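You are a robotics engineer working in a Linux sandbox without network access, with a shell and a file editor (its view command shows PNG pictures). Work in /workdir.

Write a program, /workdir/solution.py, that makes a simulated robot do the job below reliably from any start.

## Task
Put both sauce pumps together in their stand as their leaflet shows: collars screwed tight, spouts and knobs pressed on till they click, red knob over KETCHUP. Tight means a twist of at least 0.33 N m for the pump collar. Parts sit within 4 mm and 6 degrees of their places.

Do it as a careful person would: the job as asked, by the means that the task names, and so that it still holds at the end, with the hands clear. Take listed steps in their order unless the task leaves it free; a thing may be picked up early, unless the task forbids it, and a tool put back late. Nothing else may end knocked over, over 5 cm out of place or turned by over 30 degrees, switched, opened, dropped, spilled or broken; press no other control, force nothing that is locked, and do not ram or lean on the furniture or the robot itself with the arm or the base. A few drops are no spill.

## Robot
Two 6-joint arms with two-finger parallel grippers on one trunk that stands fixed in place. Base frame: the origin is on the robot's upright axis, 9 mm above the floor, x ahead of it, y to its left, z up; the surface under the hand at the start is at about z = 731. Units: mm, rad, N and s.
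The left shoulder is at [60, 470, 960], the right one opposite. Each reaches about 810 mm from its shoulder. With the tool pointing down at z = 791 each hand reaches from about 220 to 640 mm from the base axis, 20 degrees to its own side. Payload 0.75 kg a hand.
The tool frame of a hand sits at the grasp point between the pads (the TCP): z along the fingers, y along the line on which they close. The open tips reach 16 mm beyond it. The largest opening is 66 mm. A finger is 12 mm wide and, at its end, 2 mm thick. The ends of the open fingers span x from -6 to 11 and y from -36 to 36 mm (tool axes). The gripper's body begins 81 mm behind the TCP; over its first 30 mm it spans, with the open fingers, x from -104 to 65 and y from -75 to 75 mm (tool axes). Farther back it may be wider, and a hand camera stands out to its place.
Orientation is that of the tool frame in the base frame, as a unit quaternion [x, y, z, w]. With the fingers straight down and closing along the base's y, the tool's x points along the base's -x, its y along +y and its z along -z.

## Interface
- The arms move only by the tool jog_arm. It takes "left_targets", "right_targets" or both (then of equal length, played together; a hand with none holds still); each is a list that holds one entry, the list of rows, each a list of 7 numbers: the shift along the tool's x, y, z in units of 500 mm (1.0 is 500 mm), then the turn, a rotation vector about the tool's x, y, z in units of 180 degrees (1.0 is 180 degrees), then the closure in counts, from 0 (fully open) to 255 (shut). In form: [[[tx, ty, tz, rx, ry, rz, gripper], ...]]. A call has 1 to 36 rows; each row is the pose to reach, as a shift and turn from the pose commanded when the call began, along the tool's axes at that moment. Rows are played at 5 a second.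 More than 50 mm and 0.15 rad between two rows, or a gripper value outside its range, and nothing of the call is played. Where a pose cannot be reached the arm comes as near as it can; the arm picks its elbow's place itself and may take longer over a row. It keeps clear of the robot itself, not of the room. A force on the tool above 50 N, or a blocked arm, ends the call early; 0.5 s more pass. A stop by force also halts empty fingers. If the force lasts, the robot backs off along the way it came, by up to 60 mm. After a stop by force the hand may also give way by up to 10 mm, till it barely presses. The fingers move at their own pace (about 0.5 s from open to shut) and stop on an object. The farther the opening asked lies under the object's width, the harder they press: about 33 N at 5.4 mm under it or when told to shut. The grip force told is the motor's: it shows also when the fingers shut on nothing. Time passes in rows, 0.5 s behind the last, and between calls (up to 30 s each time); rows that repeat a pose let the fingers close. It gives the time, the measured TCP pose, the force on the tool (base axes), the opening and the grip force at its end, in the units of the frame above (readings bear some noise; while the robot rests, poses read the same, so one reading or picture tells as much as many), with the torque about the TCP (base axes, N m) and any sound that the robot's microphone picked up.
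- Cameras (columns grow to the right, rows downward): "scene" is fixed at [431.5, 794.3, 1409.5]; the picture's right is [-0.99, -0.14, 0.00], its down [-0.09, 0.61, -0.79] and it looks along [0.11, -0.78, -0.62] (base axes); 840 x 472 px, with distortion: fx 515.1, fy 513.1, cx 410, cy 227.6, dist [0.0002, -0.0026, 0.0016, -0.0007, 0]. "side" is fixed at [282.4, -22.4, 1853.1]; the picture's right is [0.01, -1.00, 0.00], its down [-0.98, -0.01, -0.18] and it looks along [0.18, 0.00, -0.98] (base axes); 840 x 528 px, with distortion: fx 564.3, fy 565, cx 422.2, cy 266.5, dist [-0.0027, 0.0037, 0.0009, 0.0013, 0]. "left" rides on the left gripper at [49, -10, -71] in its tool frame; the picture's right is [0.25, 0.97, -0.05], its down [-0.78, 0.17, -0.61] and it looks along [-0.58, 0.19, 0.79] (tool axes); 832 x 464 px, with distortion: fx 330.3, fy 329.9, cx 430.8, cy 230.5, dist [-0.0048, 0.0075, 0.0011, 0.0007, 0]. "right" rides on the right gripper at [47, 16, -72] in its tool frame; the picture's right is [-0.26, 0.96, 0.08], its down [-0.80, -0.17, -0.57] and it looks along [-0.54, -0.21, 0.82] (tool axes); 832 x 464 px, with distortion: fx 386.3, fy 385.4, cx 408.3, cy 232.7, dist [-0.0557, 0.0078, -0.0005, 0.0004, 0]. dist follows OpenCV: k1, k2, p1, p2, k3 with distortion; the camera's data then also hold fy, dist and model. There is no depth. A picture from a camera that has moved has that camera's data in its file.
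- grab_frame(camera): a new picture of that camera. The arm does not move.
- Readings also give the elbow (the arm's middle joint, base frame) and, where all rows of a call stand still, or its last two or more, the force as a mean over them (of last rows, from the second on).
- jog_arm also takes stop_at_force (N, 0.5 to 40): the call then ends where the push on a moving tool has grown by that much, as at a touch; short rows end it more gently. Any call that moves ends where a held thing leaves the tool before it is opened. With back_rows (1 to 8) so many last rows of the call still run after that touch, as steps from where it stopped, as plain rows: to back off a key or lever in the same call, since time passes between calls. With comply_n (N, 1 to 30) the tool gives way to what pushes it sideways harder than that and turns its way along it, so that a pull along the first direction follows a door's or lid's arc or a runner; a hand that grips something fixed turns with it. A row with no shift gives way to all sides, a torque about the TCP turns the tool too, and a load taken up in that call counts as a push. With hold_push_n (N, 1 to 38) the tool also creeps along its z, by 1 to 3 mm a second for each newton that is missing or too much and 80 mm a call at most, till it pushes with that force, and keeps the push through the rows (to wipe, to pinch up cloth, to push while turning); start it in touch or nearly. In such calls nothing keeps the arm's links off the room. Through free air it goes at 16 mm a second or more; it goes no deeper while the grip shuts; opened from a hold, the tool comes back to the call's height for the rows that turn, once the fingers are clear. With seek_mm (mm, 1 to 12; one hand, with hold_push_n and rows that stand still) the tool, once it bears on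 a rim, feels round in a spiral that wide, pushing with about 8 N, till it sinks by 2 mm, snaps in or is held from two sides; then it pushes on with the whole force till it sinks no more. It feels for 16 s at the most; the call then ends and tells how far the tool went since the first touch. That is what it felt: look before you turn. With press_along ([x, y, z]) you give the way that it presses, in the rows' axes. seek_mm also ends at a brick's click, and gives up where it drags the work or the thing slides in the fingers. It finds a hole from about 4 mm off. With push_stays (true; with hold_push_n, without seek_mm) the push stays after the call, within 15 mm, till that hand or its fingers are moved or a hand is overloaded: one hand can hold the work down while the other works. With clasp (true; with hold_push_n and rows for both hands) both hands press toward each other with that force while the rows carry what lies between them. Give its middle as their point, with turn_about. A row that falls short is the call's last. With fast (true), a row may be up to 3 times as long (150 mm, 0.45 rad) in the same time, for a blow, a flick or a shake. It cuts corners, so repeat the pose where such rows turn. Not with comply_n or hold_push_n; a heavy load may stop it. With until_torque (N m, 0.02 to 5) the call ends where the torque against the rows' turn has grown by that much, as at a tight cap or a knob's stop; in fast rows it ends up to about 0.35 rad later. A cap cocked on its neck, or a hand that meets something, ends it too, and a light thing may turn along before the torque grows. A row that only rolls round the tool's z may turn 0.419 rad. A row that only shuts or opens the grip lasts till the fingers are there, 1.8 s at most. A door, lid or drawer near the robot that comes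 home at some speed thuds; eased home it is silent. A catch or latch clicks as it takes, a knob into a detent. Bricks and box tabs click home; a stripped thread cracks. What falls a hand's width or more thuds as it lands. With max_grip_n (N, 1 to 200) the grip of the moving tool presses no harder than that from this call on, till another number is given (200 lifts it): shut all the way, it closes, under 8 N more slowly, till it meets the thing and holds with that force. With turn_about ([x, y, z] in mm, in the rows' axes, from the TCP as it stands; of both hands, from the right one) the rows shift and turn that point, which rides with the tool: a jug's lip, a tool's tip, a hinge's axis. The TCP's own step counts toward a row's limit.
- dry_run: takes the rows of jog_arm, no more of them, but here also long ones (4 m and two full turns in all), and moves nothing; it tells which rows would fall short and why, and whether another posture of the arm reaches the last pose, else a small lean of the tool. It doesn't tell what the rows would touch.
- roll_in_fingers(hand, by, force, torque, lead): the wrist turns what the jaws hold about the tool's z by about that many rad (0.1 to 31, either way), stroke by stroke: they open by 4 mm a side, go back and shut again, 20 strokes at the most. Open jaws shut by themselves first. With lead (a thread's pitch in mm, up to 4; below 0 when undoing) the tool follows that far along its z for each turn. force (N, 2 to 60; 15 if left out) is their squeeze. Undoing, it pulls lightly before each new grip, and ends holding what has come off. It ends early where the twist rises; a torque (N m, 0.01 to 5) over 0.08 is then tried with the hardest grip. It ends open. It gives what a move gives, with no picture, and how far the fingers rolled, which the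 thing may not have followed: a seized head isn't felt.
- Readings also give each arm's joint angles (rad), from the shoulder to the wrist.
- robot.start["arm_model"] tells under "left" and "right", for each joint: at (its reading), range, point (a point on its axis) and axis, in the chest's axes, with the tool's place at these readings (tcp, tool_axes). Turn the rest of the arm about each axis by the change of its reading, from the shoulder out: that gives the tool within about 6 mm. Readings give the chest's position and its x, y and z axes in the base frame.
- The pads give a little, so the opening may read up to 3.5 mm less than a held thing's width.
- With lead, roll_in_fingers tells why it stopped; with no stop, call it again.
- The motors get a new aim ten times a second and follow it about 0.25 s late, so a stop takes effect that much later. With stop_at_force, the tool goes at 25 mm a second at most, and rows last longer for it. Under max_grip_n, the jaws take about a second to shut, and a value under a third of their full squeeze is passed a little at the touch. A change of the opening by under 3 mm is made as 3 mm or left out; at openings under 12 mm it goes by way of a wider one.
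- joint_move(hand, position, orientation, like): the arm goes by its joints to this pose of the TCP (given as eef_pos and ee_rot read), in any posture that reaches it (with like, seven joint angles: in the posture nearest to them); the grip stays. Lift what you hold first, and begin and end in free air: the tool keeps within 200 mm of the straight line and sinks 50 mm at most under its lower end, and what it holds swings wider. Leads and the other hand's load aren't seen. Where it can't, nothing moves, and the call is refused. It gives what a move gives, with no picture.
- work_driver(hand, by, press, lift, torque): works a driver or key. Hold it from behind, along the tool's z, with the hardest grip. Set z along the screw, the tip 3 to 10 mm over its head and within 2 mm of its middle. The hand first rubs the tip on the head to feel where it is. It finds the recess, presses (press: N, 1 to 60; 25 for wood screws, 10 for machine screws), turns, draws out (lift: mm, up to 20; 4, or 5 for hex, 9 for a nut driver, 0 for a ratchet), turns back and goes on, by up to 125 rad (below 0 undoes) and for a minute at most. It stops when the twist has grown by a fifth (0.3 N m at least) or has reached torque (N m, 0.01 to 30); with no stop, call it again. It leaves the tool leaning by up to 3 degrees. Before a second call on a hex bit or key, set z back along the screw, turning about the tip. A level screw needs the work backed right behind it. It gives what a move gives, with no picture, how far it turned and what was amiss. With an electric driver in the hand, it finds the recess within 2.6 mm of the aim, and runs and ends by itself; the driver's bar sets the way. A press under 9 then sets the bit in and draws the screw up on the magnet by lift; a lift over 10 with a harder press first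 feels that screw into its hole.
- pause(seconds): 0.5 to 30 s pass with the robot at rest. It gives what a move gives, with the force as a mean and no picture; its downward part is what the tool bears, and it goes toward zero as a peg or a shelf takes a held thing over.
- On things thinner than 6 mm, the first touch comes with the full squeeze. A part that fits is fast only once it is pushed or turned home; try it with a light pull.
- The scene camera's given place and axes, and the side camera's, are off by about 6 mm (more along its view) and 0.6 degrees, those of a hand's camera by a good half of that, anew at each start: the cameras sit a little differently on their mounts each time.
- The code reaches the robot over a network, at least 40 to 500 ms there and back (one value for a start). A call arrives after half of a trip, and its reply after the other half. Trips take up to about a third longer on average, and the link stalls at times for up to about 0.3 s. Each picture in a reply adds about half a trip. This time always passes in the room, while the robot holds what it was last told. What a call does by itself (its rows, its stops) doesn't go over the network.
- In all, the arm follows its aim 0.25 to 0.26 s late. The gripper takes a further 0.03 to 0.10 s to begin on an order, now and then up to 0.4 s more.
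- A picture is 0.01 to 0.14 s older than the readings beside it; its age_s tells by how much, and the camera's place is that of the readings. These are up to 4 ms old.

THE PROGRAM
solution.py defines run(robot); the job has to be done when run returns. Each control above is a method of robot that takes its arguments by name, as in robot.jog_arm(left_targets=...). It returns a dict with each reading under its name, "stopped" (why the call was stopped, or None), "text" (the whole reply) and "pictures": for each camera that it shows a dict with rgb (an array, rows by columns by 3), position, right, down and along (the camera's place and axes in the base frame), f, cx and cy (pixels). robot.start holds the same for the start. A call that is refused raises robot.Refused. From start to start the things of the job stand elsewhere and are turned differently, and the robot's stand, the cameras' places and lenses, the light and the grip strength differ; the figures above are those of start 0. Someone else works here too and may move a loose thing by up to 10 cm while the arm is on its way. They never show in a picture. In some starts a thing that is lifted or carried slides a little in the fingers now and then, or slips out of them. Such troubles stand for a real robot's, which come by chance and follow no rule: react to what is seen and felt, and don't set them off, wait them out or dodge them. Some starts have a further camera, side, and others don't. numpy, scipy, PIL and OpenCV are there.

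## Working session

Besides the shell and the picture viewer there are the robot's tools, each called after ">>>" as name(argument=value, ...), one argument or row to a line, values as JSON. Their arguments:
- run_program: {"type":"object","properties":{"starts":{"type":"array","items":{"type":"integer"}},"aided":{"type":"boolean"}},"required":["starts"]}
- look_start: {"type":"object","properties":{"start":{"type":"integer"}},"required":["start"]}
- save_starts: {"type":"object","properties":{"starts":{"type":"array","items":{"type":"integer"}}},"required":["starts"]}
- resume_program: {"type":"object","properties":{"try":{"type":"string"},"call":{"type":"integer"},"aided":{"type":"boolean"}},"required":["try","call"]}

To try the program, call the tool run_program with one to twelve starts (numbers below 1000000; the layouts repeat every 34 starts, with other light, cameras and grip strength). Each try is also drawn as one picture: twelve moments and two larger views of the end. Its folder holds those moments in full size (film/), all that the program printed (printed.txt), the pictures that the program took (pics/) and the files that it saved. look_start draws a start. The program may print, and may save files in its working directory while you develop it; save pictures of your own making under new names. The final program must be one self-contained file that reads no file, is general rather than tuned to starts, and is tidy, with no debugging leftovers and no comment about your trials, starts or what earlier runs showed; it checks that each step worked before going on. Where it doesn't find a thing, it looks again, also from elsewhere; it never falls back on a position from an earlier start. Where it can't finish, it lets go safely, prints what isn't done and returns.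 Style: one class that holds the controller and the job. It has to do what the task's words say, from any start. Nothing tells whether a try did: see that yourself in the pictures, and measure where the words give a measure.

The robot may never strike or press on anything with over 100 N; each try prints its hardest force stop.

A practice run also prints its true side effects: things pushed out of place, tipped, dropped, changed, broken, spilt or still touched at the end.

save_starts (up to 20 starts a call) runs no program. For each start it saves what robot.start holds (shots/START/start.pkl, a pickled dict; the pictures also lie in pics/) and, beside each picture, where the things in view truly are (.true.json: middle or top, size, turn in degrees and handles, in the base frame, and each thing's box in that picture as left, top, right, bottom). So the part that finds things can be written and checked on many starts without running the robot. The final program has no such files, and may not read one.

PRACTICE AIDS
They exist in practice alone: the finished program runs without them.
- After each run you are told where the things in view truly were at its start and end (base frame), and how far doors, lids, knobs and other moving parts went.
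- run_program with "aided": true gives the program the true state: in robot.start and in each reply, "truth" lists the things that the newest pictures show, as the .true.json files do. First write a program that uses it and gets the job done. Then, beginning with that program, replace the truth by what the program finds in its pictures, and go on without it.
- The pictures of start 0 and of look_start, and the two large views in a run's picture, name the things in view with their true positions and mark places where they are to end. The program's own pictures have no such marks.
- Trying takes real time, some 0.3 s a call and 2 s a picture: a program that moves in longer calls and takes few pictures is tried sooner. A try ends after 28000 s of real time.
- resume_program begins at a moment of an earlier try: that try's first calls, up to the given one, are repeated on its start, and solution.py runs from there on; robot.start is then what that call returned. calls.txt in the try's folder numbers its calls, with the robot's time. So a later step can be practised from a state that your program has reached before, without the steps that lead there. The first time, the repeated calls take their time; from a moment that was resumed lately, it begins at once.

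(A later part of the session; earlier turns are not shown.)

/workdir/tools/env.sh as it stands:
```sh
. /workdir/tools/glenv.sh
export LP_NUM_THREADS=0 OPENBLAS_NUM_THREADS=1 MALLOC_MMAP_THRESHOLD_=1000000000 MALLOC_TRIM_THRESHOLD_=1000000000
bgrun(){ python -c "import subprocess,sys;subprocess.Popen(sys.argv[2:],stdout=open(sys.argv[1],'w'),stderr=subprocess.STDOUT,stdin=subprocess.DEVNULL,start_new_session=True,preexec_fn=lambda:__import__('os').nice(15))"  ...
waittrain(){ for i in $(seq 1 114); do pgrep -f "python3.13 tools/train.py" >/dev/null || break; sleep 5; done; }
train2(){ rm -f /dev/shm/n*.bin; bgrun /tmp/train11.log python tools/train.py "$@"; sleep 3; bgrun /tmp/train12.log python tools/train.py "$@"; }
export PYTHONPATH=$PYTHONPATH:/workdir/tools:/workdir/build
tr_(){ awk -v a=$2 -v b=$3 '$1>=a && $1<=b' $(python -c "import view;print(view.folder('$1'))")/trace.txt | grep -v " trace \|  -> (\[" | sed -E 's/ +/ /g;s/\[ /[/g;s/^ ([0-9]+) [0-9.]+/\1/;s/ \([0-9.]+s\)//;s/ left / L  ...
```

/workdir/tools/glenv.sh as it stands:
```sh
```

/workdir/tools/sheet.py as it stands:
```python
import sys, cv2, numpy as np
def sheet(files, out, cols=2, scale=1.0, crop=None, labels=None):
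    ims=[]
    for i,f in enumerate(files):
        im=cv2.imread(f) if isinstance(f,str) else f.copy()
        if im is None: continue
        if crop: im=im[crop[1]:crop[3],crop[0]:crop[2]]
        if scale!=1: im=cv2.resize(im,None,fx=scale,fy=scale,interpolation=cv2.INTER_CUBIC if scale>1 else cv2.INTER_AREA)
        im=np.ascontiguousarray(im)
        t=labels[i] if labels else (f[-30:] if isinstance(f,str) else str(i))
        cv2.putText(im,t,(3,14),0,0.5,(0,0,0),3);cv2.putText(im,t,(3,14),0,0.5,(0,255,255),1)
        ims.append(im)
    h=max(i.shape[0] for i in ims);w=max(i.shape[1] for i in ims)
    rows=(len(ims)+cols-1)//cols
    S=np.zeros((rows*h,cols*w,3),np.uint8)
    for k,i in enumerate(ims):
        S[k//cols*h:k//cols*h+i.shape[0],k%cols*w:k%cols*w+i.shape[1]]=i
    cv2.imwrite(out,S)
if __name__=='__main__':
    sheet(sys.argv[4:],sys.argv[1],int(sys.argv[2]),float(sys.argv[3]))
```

```bash
cd /workdir && . tools/env.sh; grep -n "put_in\|real" runs/019_start4/trace.txt | cut -c1-80 | paste - - | head -20; tr_ 019_4 100 400 170 | awk '/put_in collar/{f=1} f' | grep -v "^[0-9]* travel\|^[0-9]* watch" | head -190
```

```text
61:  22   39.9  real 1.1	62:  22   39.9  put_in jar -1
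109:  59  114.2  real 2.5	110:  59  114.2  put_in lid -1
146:  83  158.9  real 3.5	147:  83  158.9  put_in barrel -1
185: 106  204.3  real 4.4	186: 106  204.3  put_in spring -1
222: 130  245.9  real 5.3	223: 130  245.9  put_in plunger -1
262: 154  291.9  real 6.5	263: 154  291.9  put_in collar -1
298: 179  336.4   real 7.6	370: 229  508.1  real 13.9
371: 229  508.1  put_in knob -1	447: 270  594.9   real 15.5
469: 282  615.9  real 16.1	470: 282  615.9  put_in spout -1
629: 382  817.5   real 20.6	
154 put_in collar -1
154 choose collar#-1 -> collar#35 
154 pose_in collar [0.1 0. 0. -102.2 -145.2 -107.3] 0.8076923076923077
154 plan collar#35 [578.6 -101.5 857.4] t180 a-72 4 -> {cost=1.39 arm=right grip=38 spot=None} 
154 pick R collar#35 38
154 approach R collar#35 {tips=arr(72, 4, 4) widths=arr(72,) openings=arr(72,) costs=arr(72,)} 38
156 look R stand 0.70 sta1:0.23 col35:0.94
157 glide R [476.6 -237.6 787.6] t20 a-5 err [-1.5 0.2 -0. ] [-0.2 0.2 0.2] F [-5.8 -4.2 1.6] Mz 0.04 w 62.9
158 look R stand 0.69 sta1:0.36 gra24:0.23 col35:0.98
159 glide R [479.1 -237.8 771.8] t20 a-5 err [-0.7 0.4 0.5] [-0.2 0.2 0.2] F [-5.1 -3. 2.8] Mz 0.06 w 62.9
159 -> [479.1 -237.8 771.8] t20 a-5
160 open_to R 0.00 -> 44.8
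161 glide R [479.1 -237.8 806.8] t20 a-5 err [-0.7 0.8 -1.3] [0.3 0.4 -0.2] F [0. 0.4 -5.3] Mz -0.05 w 44.8
162 look R stand 0.71 sta1:0.49 col35:0.94 held [479. -237. 781.1] tilt 0.6 yaw -4.8
162 insert R collar#-1
162 carry R arr(1, 4, 4) 65
166 look R L stand 0.75 spo31:0.50 plu34:0.41 col35:0.88 held [579.4 -104.3 921.7] tilt 0.2 yaw 28.7
167 glide R [580.5 -101.5 913. ] t20 a29 err [0.3 0. -0.3] [0.1 0.1 -0.3] F [2.3 2.4 1.9] Mz -0.02 w 44.8
169 look R L stand 0.75 spo31:0.53 col35:0.72 bal41:0.52 held [581.8 -101.9 884.5] tilt 0.3 yaw 29.2
170 glide R [578.8 -101.9 902.5] t20 a29 err [0.4 -0.5 -0.4] [-0.1 0.1 -0.2] F [14.4 10.1 -0.2] Mz -0.03 w 44.8
171 glide R [577.9 -102.1 899.9] t20 a29 err [0.4 -0. 0.3] [0. -0.1 -0. ] F [14.2 8.8 0.1] Mz -0.04 w 44.8
173 look R L stand 0.74 spo31:0.53 col35:0.74 bal41:0.00 held [579.3 -102.1 875.3] tilt 0.1 yaw 29.6
173 find ball#41 0.00 [539.8 235.6 748.9] tilt 0.0 yaw -1.4 
174 glide R [577.1 -102.2 889.5] t20 a29 err [0.5 -0.6 1.1] [-0.1 -0.1 -0. ] F [8.4 5.5 1.1] Mz 0.08 w 44.8
175 glide R [577.1 -102.2 882.6] t20 a29 err [0.4 -0.4 1.1] [-0. -0.2 0.1] F [3.3 2.2 4.3] Mz 0.04 w 44.8
175 withdraw right
176 open_to R 62.65 -> 62.9
177 glide R [570.5 -106.8 921.6] t20 a29 err [0.3 -0.2 3. ] [0.5 -0.4 0.1] F [8.7 6.3 -0.9] Mz -0.03 w 62.9
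177 check_seat collar#35 R left
179 look R L stand 0.75 spo31:0.57 plu34:0.12 col35:0.79
179 pose_in collar [-0. 0.5 -0. 0.2 -0. 8.8] 0.7909090909090909
179 real 7.6
179 screw collar#35
179 widest_swing collar#35
179 -> {arm=right grip=[-1.5 0. 22. ] t35 a0 first=1.70 last=-0.46}
179 park left
182 look R stand 0.59 sta1:0.25 jar25:0.39 col35:0.74
183 glide R [578.5 -103.5 880.4] t35 a97 err [-1.5 -0.5 -3.4] [0. 0.8 -0. ] F [-8.8 -3.8 0.7] Mz -0.02 w 54.8
184 glide R [578.5 -103.5 880.4] t35 a97 err [2. 1. 5.3] [0.5 -0.6 -0.2] F [14.7 6. -1.4] Mz -0.01 w 54.8
185 glide R [578.5 -103.5 880.4] t35 a97 err [-1.7 -0.7 -4.5] [-0. 0.4 -0.2] F [6.5 3.4 2. ] Mz 0.0 w 54.8
186 glide R [578.5 -103.5 880.4] t35 a97 err [-0.5 -0. 0.3] [0.1 0.1 0. ] F [-14.3 -7. 0.4] Mz 0.07 w 54.8
187 sweep -124 12 0.16 [-10.8 -11. -0.7] 44.8 [0.4 -2.8 0.2 -6. ]
188 look R stand 0.56 sta1:0.55 plu34:0.00 col35:0.80
188 collar 0.34 [-0.1 0.2 8.8] [-1.7 -0.4 0. ] 0.8 stand [0.2 -0.2] -0.0
189 sweep 124 0 -0.1 [-13.4 -6.8 -0.6] 54.8 [-0. -1.3 1.1 0.4]
190 sweep -124 12 0.11 [-10.2 -9.6 0.9] 45.4 [0.2 0.2 -0.3 -0.2]
191 look R stand 0.56 sta1:0.48 spo31:0.54 plu34:0.12 col35:0.85
191 collar 0.69 [-0.3 0.2 7.1] [-0.7 -0.1 0. ] 0.8493150684931506 stand [0.8 -0.2] 0.1
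192 sweep 124 0 -0.1 [-13.5 -6.4 0.5] 55.4 [0.1 -1.2 0.9 -0.2]
193 sweep -124 12 0.15 [-8.2 -8.5 1.6] 45.9 [-0.1 -0.3 -0.3 -1.2]
194 look R stand 0.63 plu34:0.04 col35:0.84
194 collar 1.03 [-0.4 0.3 6.3] [-0.8 -0. 0. ] 0.8356164383561644 stand [0.9 -0.1] -0.2
195 sweep 124 0 -0.04 [-14.5 -6.8 0.5] 54.8 [0.1 -1.6 -0. -1. ]
196 sweep -124 12 0.16 [-8.8 -9.5 0.2] 45.9 [0.3 -0.6 0.5 -1.9]
197 look R stand 0.60 spo31:0.56 plu34:0.00 col35:0.78
197 collar 1.38 [-0.6 0.3 5.3] [-0.7 0.4 0. ] 0.782608695652174 stand [0.9 0.1] -0.4
198 sweep 124 0 -0.05 [-11.4 -6. -0.6] 55.1 [-0.3 -1.9 -0.2 -2. ]
199 sweep -124 12 0.15 [-9. -9.9 0.8] 45.9 [0.2 -1.6 0.4 -2. ]
200 look R stand 0.59 spo31:0.54 plu34:0.00 col35:0.77
200 collar 1.72 [-0.6 0.5 4.4] [-1.6 0.3 0. ] 0.7671232876712328 stand [0.8 -0. ] -0.3
201 sweep 124 0 -0.09 [-13.4 -6. 0.2] 55.1 [-0.3 -2. -0.8 -1.5]
202 sweep -124 12 0.14 [-8.6 -9.7 0.9] 45.6 [0.4 -1.3 0.4 -2. ]
203 look R stand 0.60 sta1:0.55 spo31:0.55 plu34:0.11 col35:0.85
203 collar 2.07 [-0.6 0.5 3.4] [-0.8 0.5 0. ] 0.8507462686567164 stand [0.8 0. ] -0.2
204 sweep 98 0 -0.08 [-10.5 -5.3 0.2] 54.8 [-0. -1.6 0.8 -1.7]
205 sweep -66 12 0.04 [-8. -6.6 2.2] 44.6 [0.2 -1. 0.7 -1.7]
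206 look R stand 0.80 col35:0.81
206 collar 2.25 [-0.7 0.5 2.8] [-1.9 0.1 0. ] 0.8088235294117647 stand [0.3 -0.1] -0.3
207 sweep 66 0 -0.12 [-10.3 -5.1 0.9] 54.5 [-0.3 -2.1 0.3 -1.3]
208 sweep -66 12 0.12 [-5.3 -6.5 2.4] 45.1 [0.1 -1. 0.2 -1.6]
209 look R stand 0.76 col35:0.82
209 collar 2.43 [-0.6 0.4 2.3] [-0.9 0.2 0. ] 0.8181818181818182 stand [0.4 -0.1] -0.1
210 sweep 66 0 -0.09 [-10.4 -4.8 1.2] 55.1 [-0.1 -1.1 0.2 -1.5]
211 sweep -66 12 0.08 [-6.6 -7.1 2.4] 45.9 [0.3 -1.3 -0.1 -1.8]
212 look R stand 0.74 col35:0.78
212 collar 2.62 [-0.6 0.1 1.8] [-1.4 0.1 0. ] 0.782608695652174 stand [0.3 0. ] -0.2
213 sweep 66 0 -0.09 [-9.9 -4.6 -0.1] 54.8 [-0. -1.5 -0.1 -1.4]
214 sweep -66 12 0.11 [-6.1 -6.7 2.6] 45.9 [0.1 -0.2 -0. -0.8]
215 look R stand 0.73 col35:0.79
215 collar 2.8 [-0.6 0.2 1.1] [-0.8 -0.3 0. ] 0.7941176470588235 stand [0.4 -0.2] -0.2
216 sweep 66 0 -0.1 [-10.1 -5.2 0.9] 55.1 [-0. -1.5 -0.1 -0.6]
217 sweep -66 12 0.11 [-6.2 -7.1 2.8] 45.6 [0.3 -0.4 -0.1 -0.7]
218 look R stand 0.74 col35:0.83
218 collar 2.98 [-0.4 0.3 0.5] [-0.1 0.1 0. ] 0.8333333333333334 stand [0.4 -0. ] -0.2
219 sweep 66 0 -0.11 [-10.1 -4.1 1.6] 54.5 [-0.1 -1.3 -0. -1.3]
220 sweep -66 12 0.09 [-6.2 -7.4 2.3] 44.8 [0.2 -0.7 -0.2 -1.5]
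221 look R stand 0.78 col35:0.91
221 collar 3.17 [-0.4 0.4 -0. ] [-0.2 0. 0. ] 0.9137931034482759 stand [0.4 0.1] -0.3
222 sweep 66 0 -0.08 [-10.4 -4.9 0.9] 54.8 [0.1 -1.7 -0.2 -0.3]
223 sweep -66 12 0.48 [-3.7 -4.7 1.6] 45.9 [1. -0.7 0.8 -1.2]
224 look R stand 0.76 col35:0.84
224 collar 3.35 [-0.1 0.1 -0.2] [-0. 0.6 0. ] 0.8412698412698413 stand [0.4 0.8] -0.7
225 sweep 40 0 -0.02 [-5. -2.9 0.3] 54.8 [-0.2 -0.5 -0.1 -1.1]
226 sweep -2 200 0.68 [10.4 5. -1.2] 45.1 [1. -0.9 0.3 -0.6]
226 withdraw right
227 open_to R 55.05 -> 55.1
228 glide R [567.1 -113.2 910.1] t35 a42 err [0.4 0.4 -0.9] [-0.2 -0. 0.3] F [8.9 6.8 -1.5] Mz 0.07 w 55.1
228 check_seat collar#35 right
229 look R stand 0.70 spo32:0.53 plu34:0.39 col35:0.83 spr37:0.57 bal41:0.59
229 pose_in collar [-0.1 0.4 0. 0.7 -0.5 -0.7] 0.8285714285714286
229 -> True
229 real 13.9
229 put_in knob -1
229 choose knob#-1 -> knob#40 
229 pose_in knob [0.6 -1.1 -0. -107.9 282.8 -151.1] 0.7608695652173914
229 plan knob#40 [580.1 -100. 894. ] t180 a-67 4 -> {cost=6.79 arm=left grip=30 spot=[317.8 33.7 740.6] t180 a-67}
229 pick L knob#40 30
229 approach L knob#40 {tips=arr(72, 4, 4) widths=arr(72,) openings=arr(72,) costs=arr(72,)} 30
231 look L stand 0.68 pan23:0.55 bar30:0.14 spo32:0.49 kno40:0.61
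231 find barrel#30 0.00 [547.8 118.5 748.3] tilt 0.0 yaw 49.5 
232 glide L [507.7 185. 791.5] t20 a-119 err [0.2 1.3 0.9] [0.1 -0.1 0.4] F [1.4 -0.6 2.5] Mz 0.04 w 57.0
233 look L stand 0.67 lid28:0.44 bar30:0.10 kno40:0.54
233 find barrel#30 0.00 [547.9 118.5 748.4] tilt 0.0 yaw 139.9 
234 glide L [506.2 182.6 775.7] t20 a-119 err [0.3 0.3 0.4] [-0.1 0.1 0.4] F [-7. 3.1 2.1] Mz 0.03 w 57.0
234 -> [506.2 182.6 775.7] t20 a-119
235 open_to L 0.00 -> 38.3
236 glide L [506.2 182.6 810.7] t20 a-119 err [-1. 0.7 -1. ] [-0. 0.1 -0. ] F [0. 0. -4.8] Mz 0.02 w 38.3
237 look L stand 0.65 lid28:0.57 bar30:0.10 kno40:0.43 held [502.5 178.3 781.7] tilt 0.9 yaw 61.1
237 find barrel#30 0.00 [547.8 118.5 748.4] tilt 0.0 yaw -132.7 
237 set_down L arr(1, 4, 4)
237 carry L arr(1, 4, 4) 26
240 look L stand 0.48 sta1:0.44 kno40:0.48 held [320.2 32.6 768. ] tilt 0.9 yaw -106.3
241 glide L [316. 27.7 768.4] t22 a73 err [0.6 0.4 -0.2] [0.1 0.1 -0.1] F [-4.7 10. 2.2] Mz -0.04 w 38.3
241 withdraw left
242 open_to L 56.94 -> 57.5
243 glide L [314.1 19.7 809.4] t22 a72 err [0.9 0.5 -0.3] [0.1 -0.2 0.2] F [0.7 -2.6 -3.7] Mz 0.05 w 57.5
244 look L stand 0.51 sta1:0.38 kno40:0.72
244 choose knob#-1 -> knob#40 
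244 pose_in knob [0.6 -1.4 -0. -286.7 112.2 -165.6] 0.723404255319149
244 plan knob#40 [580.5 -99.8 893.8] t180 a-60 6 -> {cost=0.69 arm=right grip=38 spot=None} 
244 pick R knob#40 38
244 approach R knob#40 {tips=arr(72, 4, 4) widths=arr(72,) openings=arr(72,) costs=arr(72,)} 38
244 park left
247 look R stand 0.64 lid28:0.30 kno40:0.00
247 redness knob#40 33 -> 0.15 
247 find knob#40 0.72 [358.1 123.4 740.4] tilt 0.0 yaw 82.4 
247 refit knob#40 0.72 [358.1 123.4 740.4] tilt 0.0 yaw 82.4
247 xx approach RuntimeError('the knob has moved')
247 xx pick RuntimeError('the knob has moved')
247 recover
247 choose knob#-1 -> knob#40 
247 pose_in knob [0.6 -1.4 -0. -254.4 210.5 -163.8] 0.71875
247 plan knob#40 [580.7 -99.9 893.8] t180 a-67 8 -> {cost=0.59 arm=right grip=40 spot=None} 
247 pick R knob#40 40
247 approach R knob#40 {tips=arr(72, 4, 4) widths=arr(72,) openings=arr(72,) costs=arr(72,)} 40
249 look R stand 0.67 jar25:0.00 lid28:0.41 spo32:0.58 kno40:0.79
249 find jar#25 0.00 [628.6 154.7 748.2] tilt 0.0 yaw 32.4 
250 glide R [353.1 116.7 785. ] t30 a52 err [-0.7 -0.1 0.3] [-0.1 -0.1 0.1] F [-4.2 -10.3 2.1] Mz 0.01 w 58.1
251 look R stand 0.52 lid28:0.27 spo32:0.59 kno40:0.46 bal41:0.34
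252 glide R [355.4 119.8 769.4] t30 a52 err [-1.2 0.4 0.3] [-0. -0.1 0.2] F [-5.5 -10.9 3.8] Mz 0.05 w 58.1
252 -> [355.4 119.8 769.4] t30 a52
253 open_to R 0.00 -> 38.3
254 glide R [355.4 119.8 804.4] t30 a52 err [-0.6 -0.1 -0.7] [0. 0.1 -0.3] F [0. 2.5 -3.7] Mz -0.03 w 38.3
255 look R stand 0.58 sta1:0.59 pan23:0.52 lid28:0.31 kno40:0.60 held [356.7 122.1 772.8] tilt 0.2 yaw 51.9
255 insert R knob#-1
255 carry R arr(1, 4, 4) 25
259 look R L stand 0.72 spo31:0.43 spo32:0.48 plu34:0.54 kno40:0.57 held [579. -102.4 913.3] tilt 0.2 yaw 38.6
260 glide R [575.8 -102.5 939.2] t30 a39 err [0. -0.5 -0.2] [0.3 0.1 -0.2] F [-1.4 -1.6 2.5] Mz -0.07 w 38.3
262 look R L stand 0.73 spo31:0.43 spo32:0.52 plu34:0.48 kno40:0.58 held [578.5 -101. 908.1] tilt 0.2 yaw 38.5
263 glide R [575.7 -102.6 928.8] t30 a39 err [0.2 -0. 1.3] [0.2 0.2 -0.1] F [1. 1.5 2.7] Mz -0.03 w 38.3
264 glide R [575.7 -102.6 925. ] t30 a39 err [0.3 -0.3 0.9] [0.2 0.2 -0.1] F [1.2 0.8 3.3] Mz -0.03 w 38.3
264 press R [575.8 -102.7 925. ] t30 a39 (4,8)
265 glide R [575.8 -102.7 925.9] t30 a39 err [-1. -0.7 -2.5] [-0.3 0.3 -0.1] F [3.6 2.9 2.4] Mz -0.06 w 38.3 [-0. -0. -4.]
266 glide R [575.8 -102.7 923.4] t30 a39 err [-0.4 0.1 0.1] [0.1 0. -0.1] F [3.9 3.3 0.7] Mz -0.08 w 38.3 [0. 0. 0.]
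266 withdraw right
267 open_to R 56.95 -> 57.2
268 glide R [566.6 -109.7 963.9] t30 a40 err [-0.2 0.1 0. ] [-0.2 -0.2 0.2] F [3.7 2.5 -3.3] Mz 0.08 w 57.2
268 check_seat knob#40 R left
270 look R L stand 0.75 spo31:0.50 spo32:0.49 kno40:0.70
270 pose_in knob [0.3 -0.9 0. -0.1 0.2 0.3] 0.6964285714285714
270 real 15.5
270 push_home knob#40
270 approach R knob#40 {tips=arr(6, 4, 4) widths=[0 0 0 0 0 0] openings=[0 0 0 0 0 0] costs=[0 0 0 0 0 0]} 2
272 look R stand 0.73 lid27:0.52 lid28:0.25 spo32:0.55 kno40:0.69
273 glide R [571.7 -104.6 956. ] t30 a37 err [0.3 0.6 0.5] [-0.1 -0.2 0.1] F [1.1 -0.4 2.5] Mz 0.09 w 0.0
274 look R stand 0.76 lid27:0.52 kno40:0.64
275 glide R [575. -102.2 940.5] t30 a37 err [0.1 -0.2 0.9] [-0.1 -0.2 0. ] F [0.9 0.7 1.7] Mz 0.08 w 0.0
275 -> [575. -102.2 940.5] t30 a37
275 press R [575. -102.2 932.1] t30 a37 (8,16,23,29,34,38)
276 glide R [575. -102.2 941.4] t30 a37 err [-1.4 0.8 -2.3] [0.1 0.5 -0.1] F [-1.6 -0.2 7.1] Mz -0.02 w 0.0 [-0. -0. -8.]
277 glide R [575. -102.2 939.1] t30 a37 err [-2.6 -1. -0.5] [-0. 0.4 -0.1] F [5.1 4.1 13.6] Mz -0.05 w 0.0 [-0. -0. -16.]
278 !! None heard: snap
278 glide R [575. -102.2 938.6] t30 a37 err [-3.2 -0.9 -1.9] [-0.2 0.6 -0.1] F [-6.8 -4.8 23.3] Mz 0.0 w 0.0 [-0. -0. -23.]
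279 glide R [575. -102.2 936.7] t30 a37 err [0.2 0.3 1.7] [0. -0. -0.1] F [-9.2 -5.8 0.6] Mz 0.1 w 0.0 [0. 0. 0.]
279 withdraw right
280 open_to R 6.00 -> 5.9
281 glide R [566.6 -108.4 979.1] t30 a37 err [-0.6 0.5 -1.2] [0. 0. 0.] F [0. 1.2 -4.2] Mz 0.04 w 5.9
281 check_seat knob#40 right
282 look R stand 0.74 lid27:0.52 lid28:0.20 kno40:0.68
282 pose_in knob [0.3 -1.5 0. -0.5 0.4 -0.9] 0.6779661016949152
```

```bash
cd /workdir && . tools/env.sh && tr_ 019_4 282 400 150 | grep -v "^[0-9]* travel\|^[0-9]* watch\|^[0-9]* find .* 0.00 \| approach \| withdraw \|^[0-9]* -> " | awk '/glide/{sub(/\] \[[^]]*\] F/,"] F")} {print}' | cut -c1-130
```

```text
282 look R stand 0.74 lid27:0.52 lid28:0.20 kno40:0.68
282 pose_in knob [0.3 -1.5 0. -0.5 0.4 -0.9] 0.6779661016949152
282 real 16.1
282 put_in spout -1
282 choose spout#-1 -> spout#31 
282 pose_in spout [86.9 43.9 44.1 30.9 -235.4 -107.7] None
282 plan spout#31 [532. -96.8 848.1] t180 a-80 4 -> {cost=30.19 arm=right grip=982 spot=[342.6 -170.1 749.6] t90 a-96}
282 pick R spout#31 982
284 look R stand 0.68 sta1:0.56 spo31:0.73
285 glide R [558.6 -359.3 782.9] t5 a97 err [-0.3 1.2 -0.1] F [1.8 1. 3. ] Mz 0.05 w 21.9
286 look R stand 0.70 spo31:0.85 kno39:0.57
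287 glide R [558.7 -358.6 767. ] t5 a88 err [-0.1 1. 0.6] F [1.5 1.1 2.8] Mz -0.03 w 21.9
288 open_to R 0.00 -> 7.6
289 glide R [558.7 -358.6 802. ] t5 a88 err [-0.5 0.1 -0.1] F [5.4 0.3 -3.2] Mz 0.04 w 7.6
290 look R stand 0.73 sta1:0.49 spo31:0.87 kno39:0.57 held [532. -313.7 793.6] tilt 92.2 yaw 57.0
290 set_down R arr(1, 4, 4)
290 carry R arr(1, 4, 4) 26
292 look R stand 0.55 sta1:0.40 gra24:0.47 spo31:0.57 held [342. -169.8 777.1] tilt 90.6 yaw -1.0
293 glide R [321.2 -217.6 763. ] t3 a3 err [-0.7 0.3 -0.3] F [-3.8 -3.3 2. ] Mz 0.04 w 7.6
294 open_to R 22.12 -> 21.6
295 glide R [319.7 -217.5 804.7] t3 a2 err [-0.1 -0.4 0.1] F [1.7 -0.9 -3.7] Mz 0.04 w 21.6
296 look R stand 0.68 sta1:0.44 gra24:0.38 spo31:0.78
296 choose spout#-1 -> spout#31 
296 pose_in spout [93.3 -4.1 3. -192.9 -109.4 -113.7] 0.7777777777777778
296 plan spout#31 [532.1 -96.6 848.1] t180 a-87 6 -> {cost=15.29 arm=right grip=236 spot=[542.3 -404.4 748. ] t180 a-87}
296 pick R spout#31 236
298 look R stand 0.39 sta1:0.47 spo31:0.53 spo32:0.14 plu33:0.10 spr37:0.29 bal41:0.00
298 find spout#32 0.35 [532.3 402.2 753.7] tilt 87.9 yaw 5.9
299 glide R [337. -207. 773.3] t46 a79 err [0.8 -0.6 0.7] F [-2.5 -2.1 3.7] Mz -0.05 w 32.7
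300 look R stand 0.32 sta1:0.32 spo31:0.38 plu33:0.48 col36:0.27 spr37:0.00
301 glide R [338.9 -200.8 759.1] t47 a79 err [-0.6 0.3 0.5] F [-2.3 -1.9 4.2] Mz 0.02 w 32.7
302 open_to R 0.00 -> 14.6
303 glide R [338.9 -200.8 794.1] t47 a79 err [-0.3 0.8 -0.6] F [3.1 3. -5.6] Mz 0.05 w 14.6
304 look R stand 0.41 sta1:0.42 spo31:0.30 plu33:0.55 spr37:0.11 held [342.9 -170.5 785.5] tilt 95.9 yaw -3.6
304 set_down R arr(1, 4, 4)
304 carry R arr(1, 4, 4) 26
305 carry R arr(1, 4, 4) 26.30
307 look R stand 0.84 spo31:0.81 held [543.6 -407.7 776.3] tilt 3.2 yaw 26.8
308 glide R [537. -395.1 794.9] t46 a-60 err [-0.8 0.6 -0.2] F [2.3 2.5 -3.7] Mz 0.01 w 14.6
309 glide R [537. -395.1 794.9] t46 a-60 err [-1.1 -0.6 -0.5] F [-5.9 -2.7 1.5] Mz 0.14 w 14.6
310 glide R [537. -395.1 794.9] t46 a-60 err [0.1 -0.5 0.4] F [-5.5 -3.1 1.3] Mz 0.04 w 14.6
311 look R stand 0.84 spo31:0.75 held [543.3 -406.3 766.4] tilt 0.8 yaw 28.3
312 glide R [536.9 -395. 794.8] t45 a-60 err [0.1 0.3 0. ] F [5.9 4.9 -4. ] Mz -0.1 w 14.6
313 look R stand 0.84 spo31:0.76 held [543.4 -404.9 765.6] tilt 0.7 yaw 28.5
314 glide R [536.9 -394.9 784.3] t45 a-60 err [2.5 1. 6. ] F [-5.8 -2.1 8. ] Mz 0.02 w 14.6
314 wiggle R [536.9 -394.9 784.3] t45 a-60
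316 glide R [536.9 -394.9 794.7] t45 a-60 err [-0.3 0. 0.8] F [4.5 2.1 -3.7] Mz 0.06 w 14.6
317 look R stand 0.84 spo31:0.79 held [543.7 -406.3 766.1] tilt 1.8 yaw 28.2
318 glide R [536.5 -394.2 795.1] t44 a-60 err [-1.1 -0.2 -0.2] F [2.1 2.1 -3.8] Mz -0.1 w 14.6
319 glide R [536.5 -394.2 795.1] t44 a-60 err [1.3 0.3 0.3] F [-1.7 -0.1 1.2] Mz -0.02 w 14.6
320 glide R [536.5 -394.2 795.1] t44 a-60 err [-0.8 0.1 0.1] F [3.6 1.4 -3.8] Mz 0.05 w 14.6
321 look R stand 0.81 spo31:0.78 held [542.2 -405.2 765.5] tilt 0.1 yaw 28.7
322 glide R [536.5 -394.3 784.4] t44 a-60 err [-0.3 -0.3 1. ] F [-4.9 -2.8 2.5] Mz 0.04 w 14.6
323 glide R [536.5 -394.3 779.4] t44 a-60 err [-0.4 -0.3 0.3] F [-6.2 -2.3 3. ] Mz -0.01 w 14.6
324 open_to R 33.22 -> 33.5
325 glide R [528.4 -380.7 818.5] t44 a-60 err [0.8 -1.8 -0.2] F [6.1 2. -4.1] Mz -0.02 w 33.5
326 look R stand 0.71 gra24:0.00 spo31:0.69 kno39:0.08
326 choose spout#-1 -> spout#31 
326 pose_in spout [1.9 1.4 45.5 37. -322.3 -101.9] 0.6923076923076923
326 plan spout#31 [532.2 -96.6 847.6] t180 a-92 8 -> {cost=1.12 arm=right grip=22 spot=None} 
326 pick R spout#31 22
328 look R stand 0.68 sta1:0.56 spo31:0.67
329 glide R [538.3 -408.2 799.6] t21 a49 err [-0.7 1.5 -0.5] F [-7. 1.2 2.3] Mz -0.08 w 33.5
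330 look R stand 0.62 sta1:0.48 spo31:0.65
331 glide R [540.3 -405.4 783. ] t20 a49 err [-0.9 -0.6 0.1] F [-6.6 -0.4 2.6] Mz 0.0 w 33.5
332 open_to R 0.00 -> 14.9
333 glide R [540.3 -405.4 818. ] t20 a49 err [-0.7 -0.5 -1.1] F [-0.2 -0.7 -4.8] Mz 0.02 w 14.9
334 look R stand 0.63 lid27:0.06 spo31:0.79 col35:0.29 held [540.9 -404.2 780.1] tilt 0.7 yaw 44.2
334 insert R spout#-1
334 carry R arr(1, 4, 4) 26.30
334 park left
339 look R L stand 0.64 gra24:0.59 spo31:0.11 col35:0.38 held [531.2 -95.1 875.4] tilt 0.1 yaw -5.0
339 xx insert RuntimeError('the spout has slid in the grip')
339 recover
339 insert R spout#-1
339 carry R arr(1, 4, 4) 26.30
342 look R L stand 0.66 spo31:0.13 col35:0.51 held [531.2 -95.1 875.4] tilt 0.2 yaw -5.0
342 xx insert RuntimeError('the spout has slid in the grip')
342 recover
342 set_down R arr(96, 4, 4)
342 carry R arr(96, 4, 4) 26
342 park left
344 carry R arr(1, 4, 4) 26.30
345 look R stand 0.69 sta1:0.31 spo31:0.74 held [542.4 -405.9 773. ] tilt 3.5 yaw 33.2
346 glide R [541.4 -405. 801.9] t17 a24 err [-1. -0.4 -0.6] F [-7.1 -1.4 1.8] Mz 0.07 w 14.9
347 glide R [541.4 -405. 801.9] t17 a24 err [-0.8 -1.3 -0.5] F [-1.6 -0.5 -1.1] Mz 0.1 w 14.9
348 glide R [541.4 -405. 801.9] t17 a24 err [-0.6 0.2 -0.1] F [0.8 -1. -0.8] Mz 0.13 w 14.9
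349 look R stand 0.70 sta1:0.40 spo31:0.67 kno39:0.58 held [541.8 -404.8 765.2] tilt 0.2 yaw 28.7
350 glide R [541.3 -404.9 791.6] t17 a24 err [-0.4 -0.3 4.2] F [-7.5 -1.6 9. ] Mz 0.01 w 14.9
350 wiggle R [541.3 -404.9 791.6] t17 a24
352 glide R [541.3 -404.9 786.6] t17 a24 err [-1.1 -0.5 0. ] F [-6. -1.1 2.4] Mz -0.05 w 14.9
353 open_to R 33.22 -> 32.7
354 glide R [535.9 -408. 828. ] t16 a24 err [0.4 1. -0.2] F [5.7 0.3 -2.8] Mz 0.01 w 32.7
355 look R stand 0.77 sta1:0.50 spo31:0.83
355 choose spout#-1 -> spout#31 
355 pose_in spout [1.7 0.4 33.4 35.6 -321.3 -104. ] 0.8305084745762712
355 plan spout#31 [532.6 -97.3 847.8] t180 a-97 10 -> {cost=1.19 arm=right grip=22 spot=None} 
355 pick R spout#31 22
357 look R stand 0.75 sta1:0.46 spo31:0.78 kno39:0.59
358 glide R [536.9 -406.9 799. ] t20 a38 err [-0.8 0.8 1. ] F [-4.6 0.6 2.1] Mz -0.03 w 32.7
359 look R stand 0.71 sta1:0.30 spo31:0.78
360 glide R [539.6 -404.9 783. ] t20 a36 err [-0.7 -1.4 -0.2] F [-6.2 -0.7 1.7] Mz -0.12 w 32.7
361 glide R [539.6 -404.9 783. ] t20 a36 err [0.1 -0.1 0.2] F [7.7 1.3 -2.6] Mz -0.03 w 32.7
362 open_to R 0.00 -> 14.9
363 glide R [539.6 -404.9 818. ] t20 a36 err [-0.9 -0.7 -2.2] F [-0.4 -0.4 -3.7] Mz 0.06 w 14.9
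364 look R stand 0.70 sta1:0.53 spo31:0.67 kno39:0.57 held [539.5 -403.9 779. ] tilt 1.4 yaw 28.4
364 insert R spout#-1
364 carry R arr(1, 4, 4) 26.30
368 look R L stand 0.68 spo31:0.30 kno40:0.56 held [532.1 -93.9 877.9] tilt 0.4 yaw -4.4
369 glide R [530.6 -97.6 900.1] t21 a-0 err [0.1 1.4 1. ] F [1.6 1. 1.9] Mz 0.01 w 14.6
370 glide R [530.6 -97.6 900.1] t21 a-0 err [-0.2 -1.2 -3.4] F [8. 6.9 0. ] Mz 0.05 w 14.6
371 glide R [530.6 -97.6 900.1] t21 a-0 err [-0.7 -0.9 -0.3] F [-0.2 -0.4 -3.5] Mz 0.09 w 14.6
372 glide R [530.6 -97.6 900.1] t21 a-0 err [-0.1 0. 1.3] F [-6.1 -4.4 0.7] Mz -0.01 w 14.6
374 look R L stand 0.69 jar25:0.57 spo31:0.38 col35:0.54 held [533.6 -97.4 864.2] tilt 1.5 yaw -6.5
375 glide R [530.3 -97.5 890. ] t19 a1 err [-0.1 -0.3 -0.1] F [-5.7 -6.5 0. ] Mz -0.04 w 14.6
376 glide R [530.3 -97.5 884.9] t19 a1 err [0.4 0.2 1.8] F [1.7 0.7 2.4] Mz 0.05 w 14.6
376 press R [530.3 -97.7 884.9] t19 a2 (4,8)
377 glide R [530.3 -97.7 886.7] t19 a2 err [-1. -0.5 -3.1] F [9.9 9. 1.4] Mz -0.03 w 14.6 [-0. -0. -4.]
378 glide R [530.3 -97.7 883.6] t19 a2 err [-1. -0.5 0. ] F [-2. -1.5 0.1] Mz -0.03 w 14.6 [0. 0. 0.]
379 open_to R 33.21 -> 33.5
380 glide R [523.8 -97. 925.7] t19 a3 err [-0. -1.8 -1.3] F [0.2 -0.5 -3.5] Mz -0.06 w 33.5
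380 check_seat spout#31 R left
382 look R L stand 0.70 spo31:0.33
382 pose_in spout [0.4 -2.4 -3.9 -0.4 -1. 1.4] 0.3333333333333333
382 real 20.6
382 push_home spout#31
382 park left
385 look R stand 0.79 spo31:0.23 kno40:0.52
386 glide R [527.8 -98.1 914. ] t23 a-8 err [-0.1 1.4 0.7] F [0.4 0.6 2.7] Mz 0.06 w 20.5
387 look R stand 0.70 spo31:0.25 kno40:0.41
388 glide R [531.1 -98.8 898.3] t23 a-7 err [-0.3 0.4 0.3] F [-0.8 -0.2 1.3] Mz 0.06 w 20.5
388 press R [531.1 -98.8 888.9] t23 a-7 (8,16,23,29,34,38)
389 !! None heard: snap
389 glide R [531.1 -98.8 898.6] t23 a-7 err [-0.2 0.5 -1. ] F [9.5 9.4 5. ] Mz 0.04 w 7.8 [-0. -0. -8.]
390 glide R [531.1 -98.8 897.6] t23 a-7 err [-0.3 0.3 0. ] F [-7.8 -8.2 -1.1] Mz 0.15 w 7.8 [0. 0. 0.]
391 open_to R 20.21 -> 20.8
392 glide R [523.9 -96.9 938.9] t23 a-7 err [0.5 -1.3 -0.7] F [0.4 -0.6 -3.8] Mz -0.08 w 20.8
392 check_seat spout#31 right
393 look R stand 0.76 spo31:0.35 kno40:0.48
393 pose_in spout [-0.1 -2. -3.1 -0.2 -0.8 1.6] 0.3541666666666667
393 leave
393 park left
394 park right
```

View /workdir/runs/019_start4/film.png

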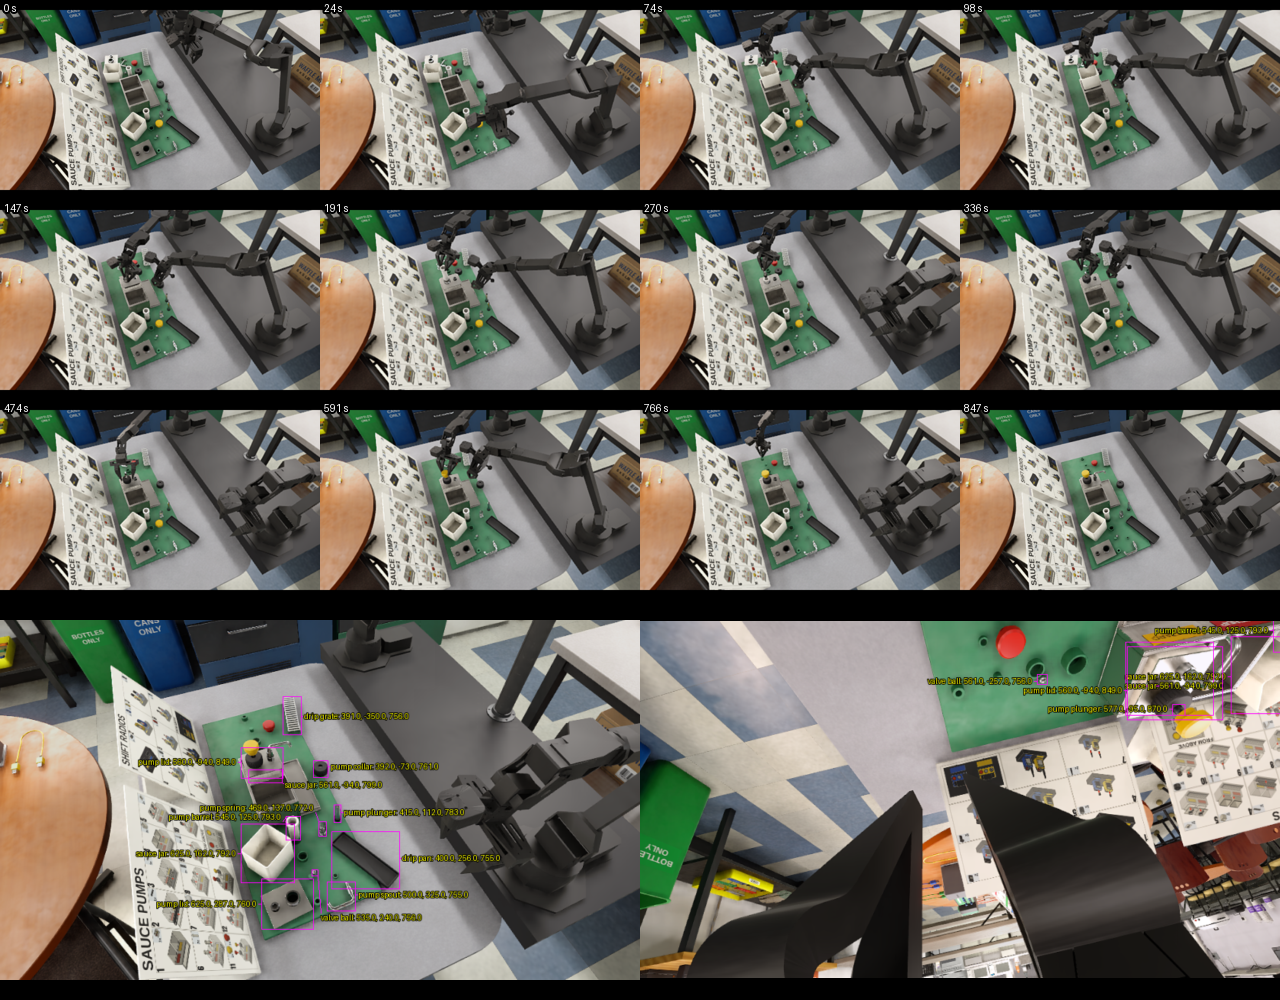

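```bash
cd /workdir && . tools/env.sh && cat tools/view.py | head -50; python tools/view.py 019_4 338,339,373,374,393 zoom=spout mode=orl r=70 px=300 cols=6
```

```text
"""python tools/view.py RUN N[:cam][,N..] [zoom=part#|held|shape] [mode=o|r|l] [cols=3] [r=60] [px=400]"""
import sys,glob,pickle,numpy as np,cv2
sys.path[:0]=['/workdir/tools','/workdir/build']
from sol import *
from sheet import sheet
PAL=np.random.default_rng(3).integers(40,255,(256,3)).astype('u1');PAL[0]=0;PAL[1]=(30,70,30);PAL[3]=70;PAL[255]=0
def items_of(path):
    out=[]
    with open(path,'rb') as f:
        while 1:
            try:out.append(pickle.load(f))
            except Exception:return out
def folder(r):return r if '/' in r else glob.glob(f'/workdir/runs/{r}')[0] if glob.glob(f'/workdir/runs/{r}') else sorted(glob.glob(f'/workdir/runs/{r.replace("_","_start")}' if '_' in r else f'/workdir/runs/{r}_*')+glob.glob(f'/workdir/runs/{r.replace("_","_start")}_*'))[0]
def undist(bgr,p):
    real,ideal=(np.array([[p['f'],0,p['cx']],[0,fy,p['cy']],[0,0,1]]) for fy in(p.get('fy',p['f']),p['f']))
    return cv2.remap(bgr,*cv2.initUndistortRectifyMap(real,np.array(p.get('dist',np.zeros(5)),float),None,ideal,bgr.shape[1::-1],cv2.CV_32FC1),cv2.INTER_CUBIC,borderMode=cv2.BORDER_REPLICATE)
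INDEX={}
def file_of(d,k):
    if d not in INDEX:
        import json;INDEX[d]={}
        for f in sorted(glob.glob(d+'/pics/*.json')):
            if '.true' not in f:j=json.load(open(f));INDEX[d].setdefault((tuple(j['position']),tuple(j['along']),j.get('age_s')),f[:-4]+'png')
    p=k['pic'];return INDEX[d].get((tuple(map(float,p['position'])),tuple(map(float,p['along'])),p.get('age_s')),f"{d}/pics/{k['n']:03}_{k['name']}.png")
def image(d,k):return undist(cv2.imread(file_of(d,k)),k['pic'])
def draw(bgr,k,mode='o',zoom=None,r=60,px=400):
    p=k['pic'];Ci=inverse(k['C']);f=p['f'];cen=np.array([p['cx'],p['cy']]);h,w=bgr.shape[:2];ang=np.arctan2(p['right'][2],-p['down'][2])
    if mode=='l':bgr=PAL[k['labels'] if k['labels'].ndim==2 and k['labels'].shape[1]>1 else cv2.imdecode(k['labels'],0)]
    A=np.eye(3)[:2];size=(w,h)
    if k['name'] in HANDS and abs(ang)>np.pi/2:A=np.array([[-1.,0,w-1],[0,-1,h-1]])
    if zoom is not None:
        if zoom=='tips':P=apply(Ci@min(k['tools'].values(),key=lambda t:np.abs(apply(Ci@t[0],TIPS)[:2]).sum()/max(apply(Ci@t[0],TIPS)[2],1))[0],TIPS)
        elif ',' in zoom:P=apply(Ci,np.array(eval(zoom),float))
        else:
            g=[x for x in k['frames'] if x[0]!='finger' and(zoom=='held' and x[5] or str(x[4])==zoom or x[0]==zoom)]
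            P=min((apply(scaled(Ci@x[1],x[2]),MESHES[x[0]].middle) for x in g),key=lambda P:norm(P[:2])+1e3*(P[2]<0)) if g else np.array([0,0,100.])
        m=P[:2]/P[2]*f+cen;s=px/2/(r*f/P[2]);A=cv2.getRotationMatrix2D(tuple(m),np.degrees(ang),s);A[:,2]+=px/2-m;size=(px,px)
    im=cv2.warpAffine(bgr,A,size,flags=cv2.INTER_NEAREST if mode=='l' else cv2.INTER_CUBIC)
    if mode!='r':
        e=outline([(MESHES[x[0]],scaled(Ci@x[1],x[2])) for x in k['frames']],f,3 if zoom is None else 5/s);uv=(e.P[:,:2]/e.P[:,2:]*f+cen)@A[:,:2].T+A[:,2]
        for (u,v),i in zip(uv,e.item):
            if 0<=u<size[0]-1 and 0<=v<size[1]-1:im[round(v):round(v)+1+(zoom is not None),round(u):round(u)+1+(zoom is not None)]=(255,255,255) if mode=='l' else (255,0,255) if k['frames'][i][0] in KINDS else (0,255,255)
    return im
if __name__=='__main__':
    d=folder(sys.argv[1]);K=items_of(d+'/looks.pkl');o=dict(a.split('=') for a in sys.argv[3:]);ims=[];lab=[]
    for t in sys.argv[2].split(','):
        n,_,cam=t.partition(':');a,_,b=n.partition('-')
        for k in K:
            if int(a)<=k['n']<=int(b or a) and k['name'].startswith(cam):
                for m in o.get('mode','o'):ims.append(draw(image(d,k),k,m,o.get('zoom'),float(o.get('r',60)),int(o.get('px',400))));lab.append(f"{k['n']} {k['name']}")
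    sheet(ims,'/workdir/v/a.png',min(len(ims),int(o.get('cols',4 if 'zoom' in o else 2))),float(o.get('scale',1)),labels=lab)
```

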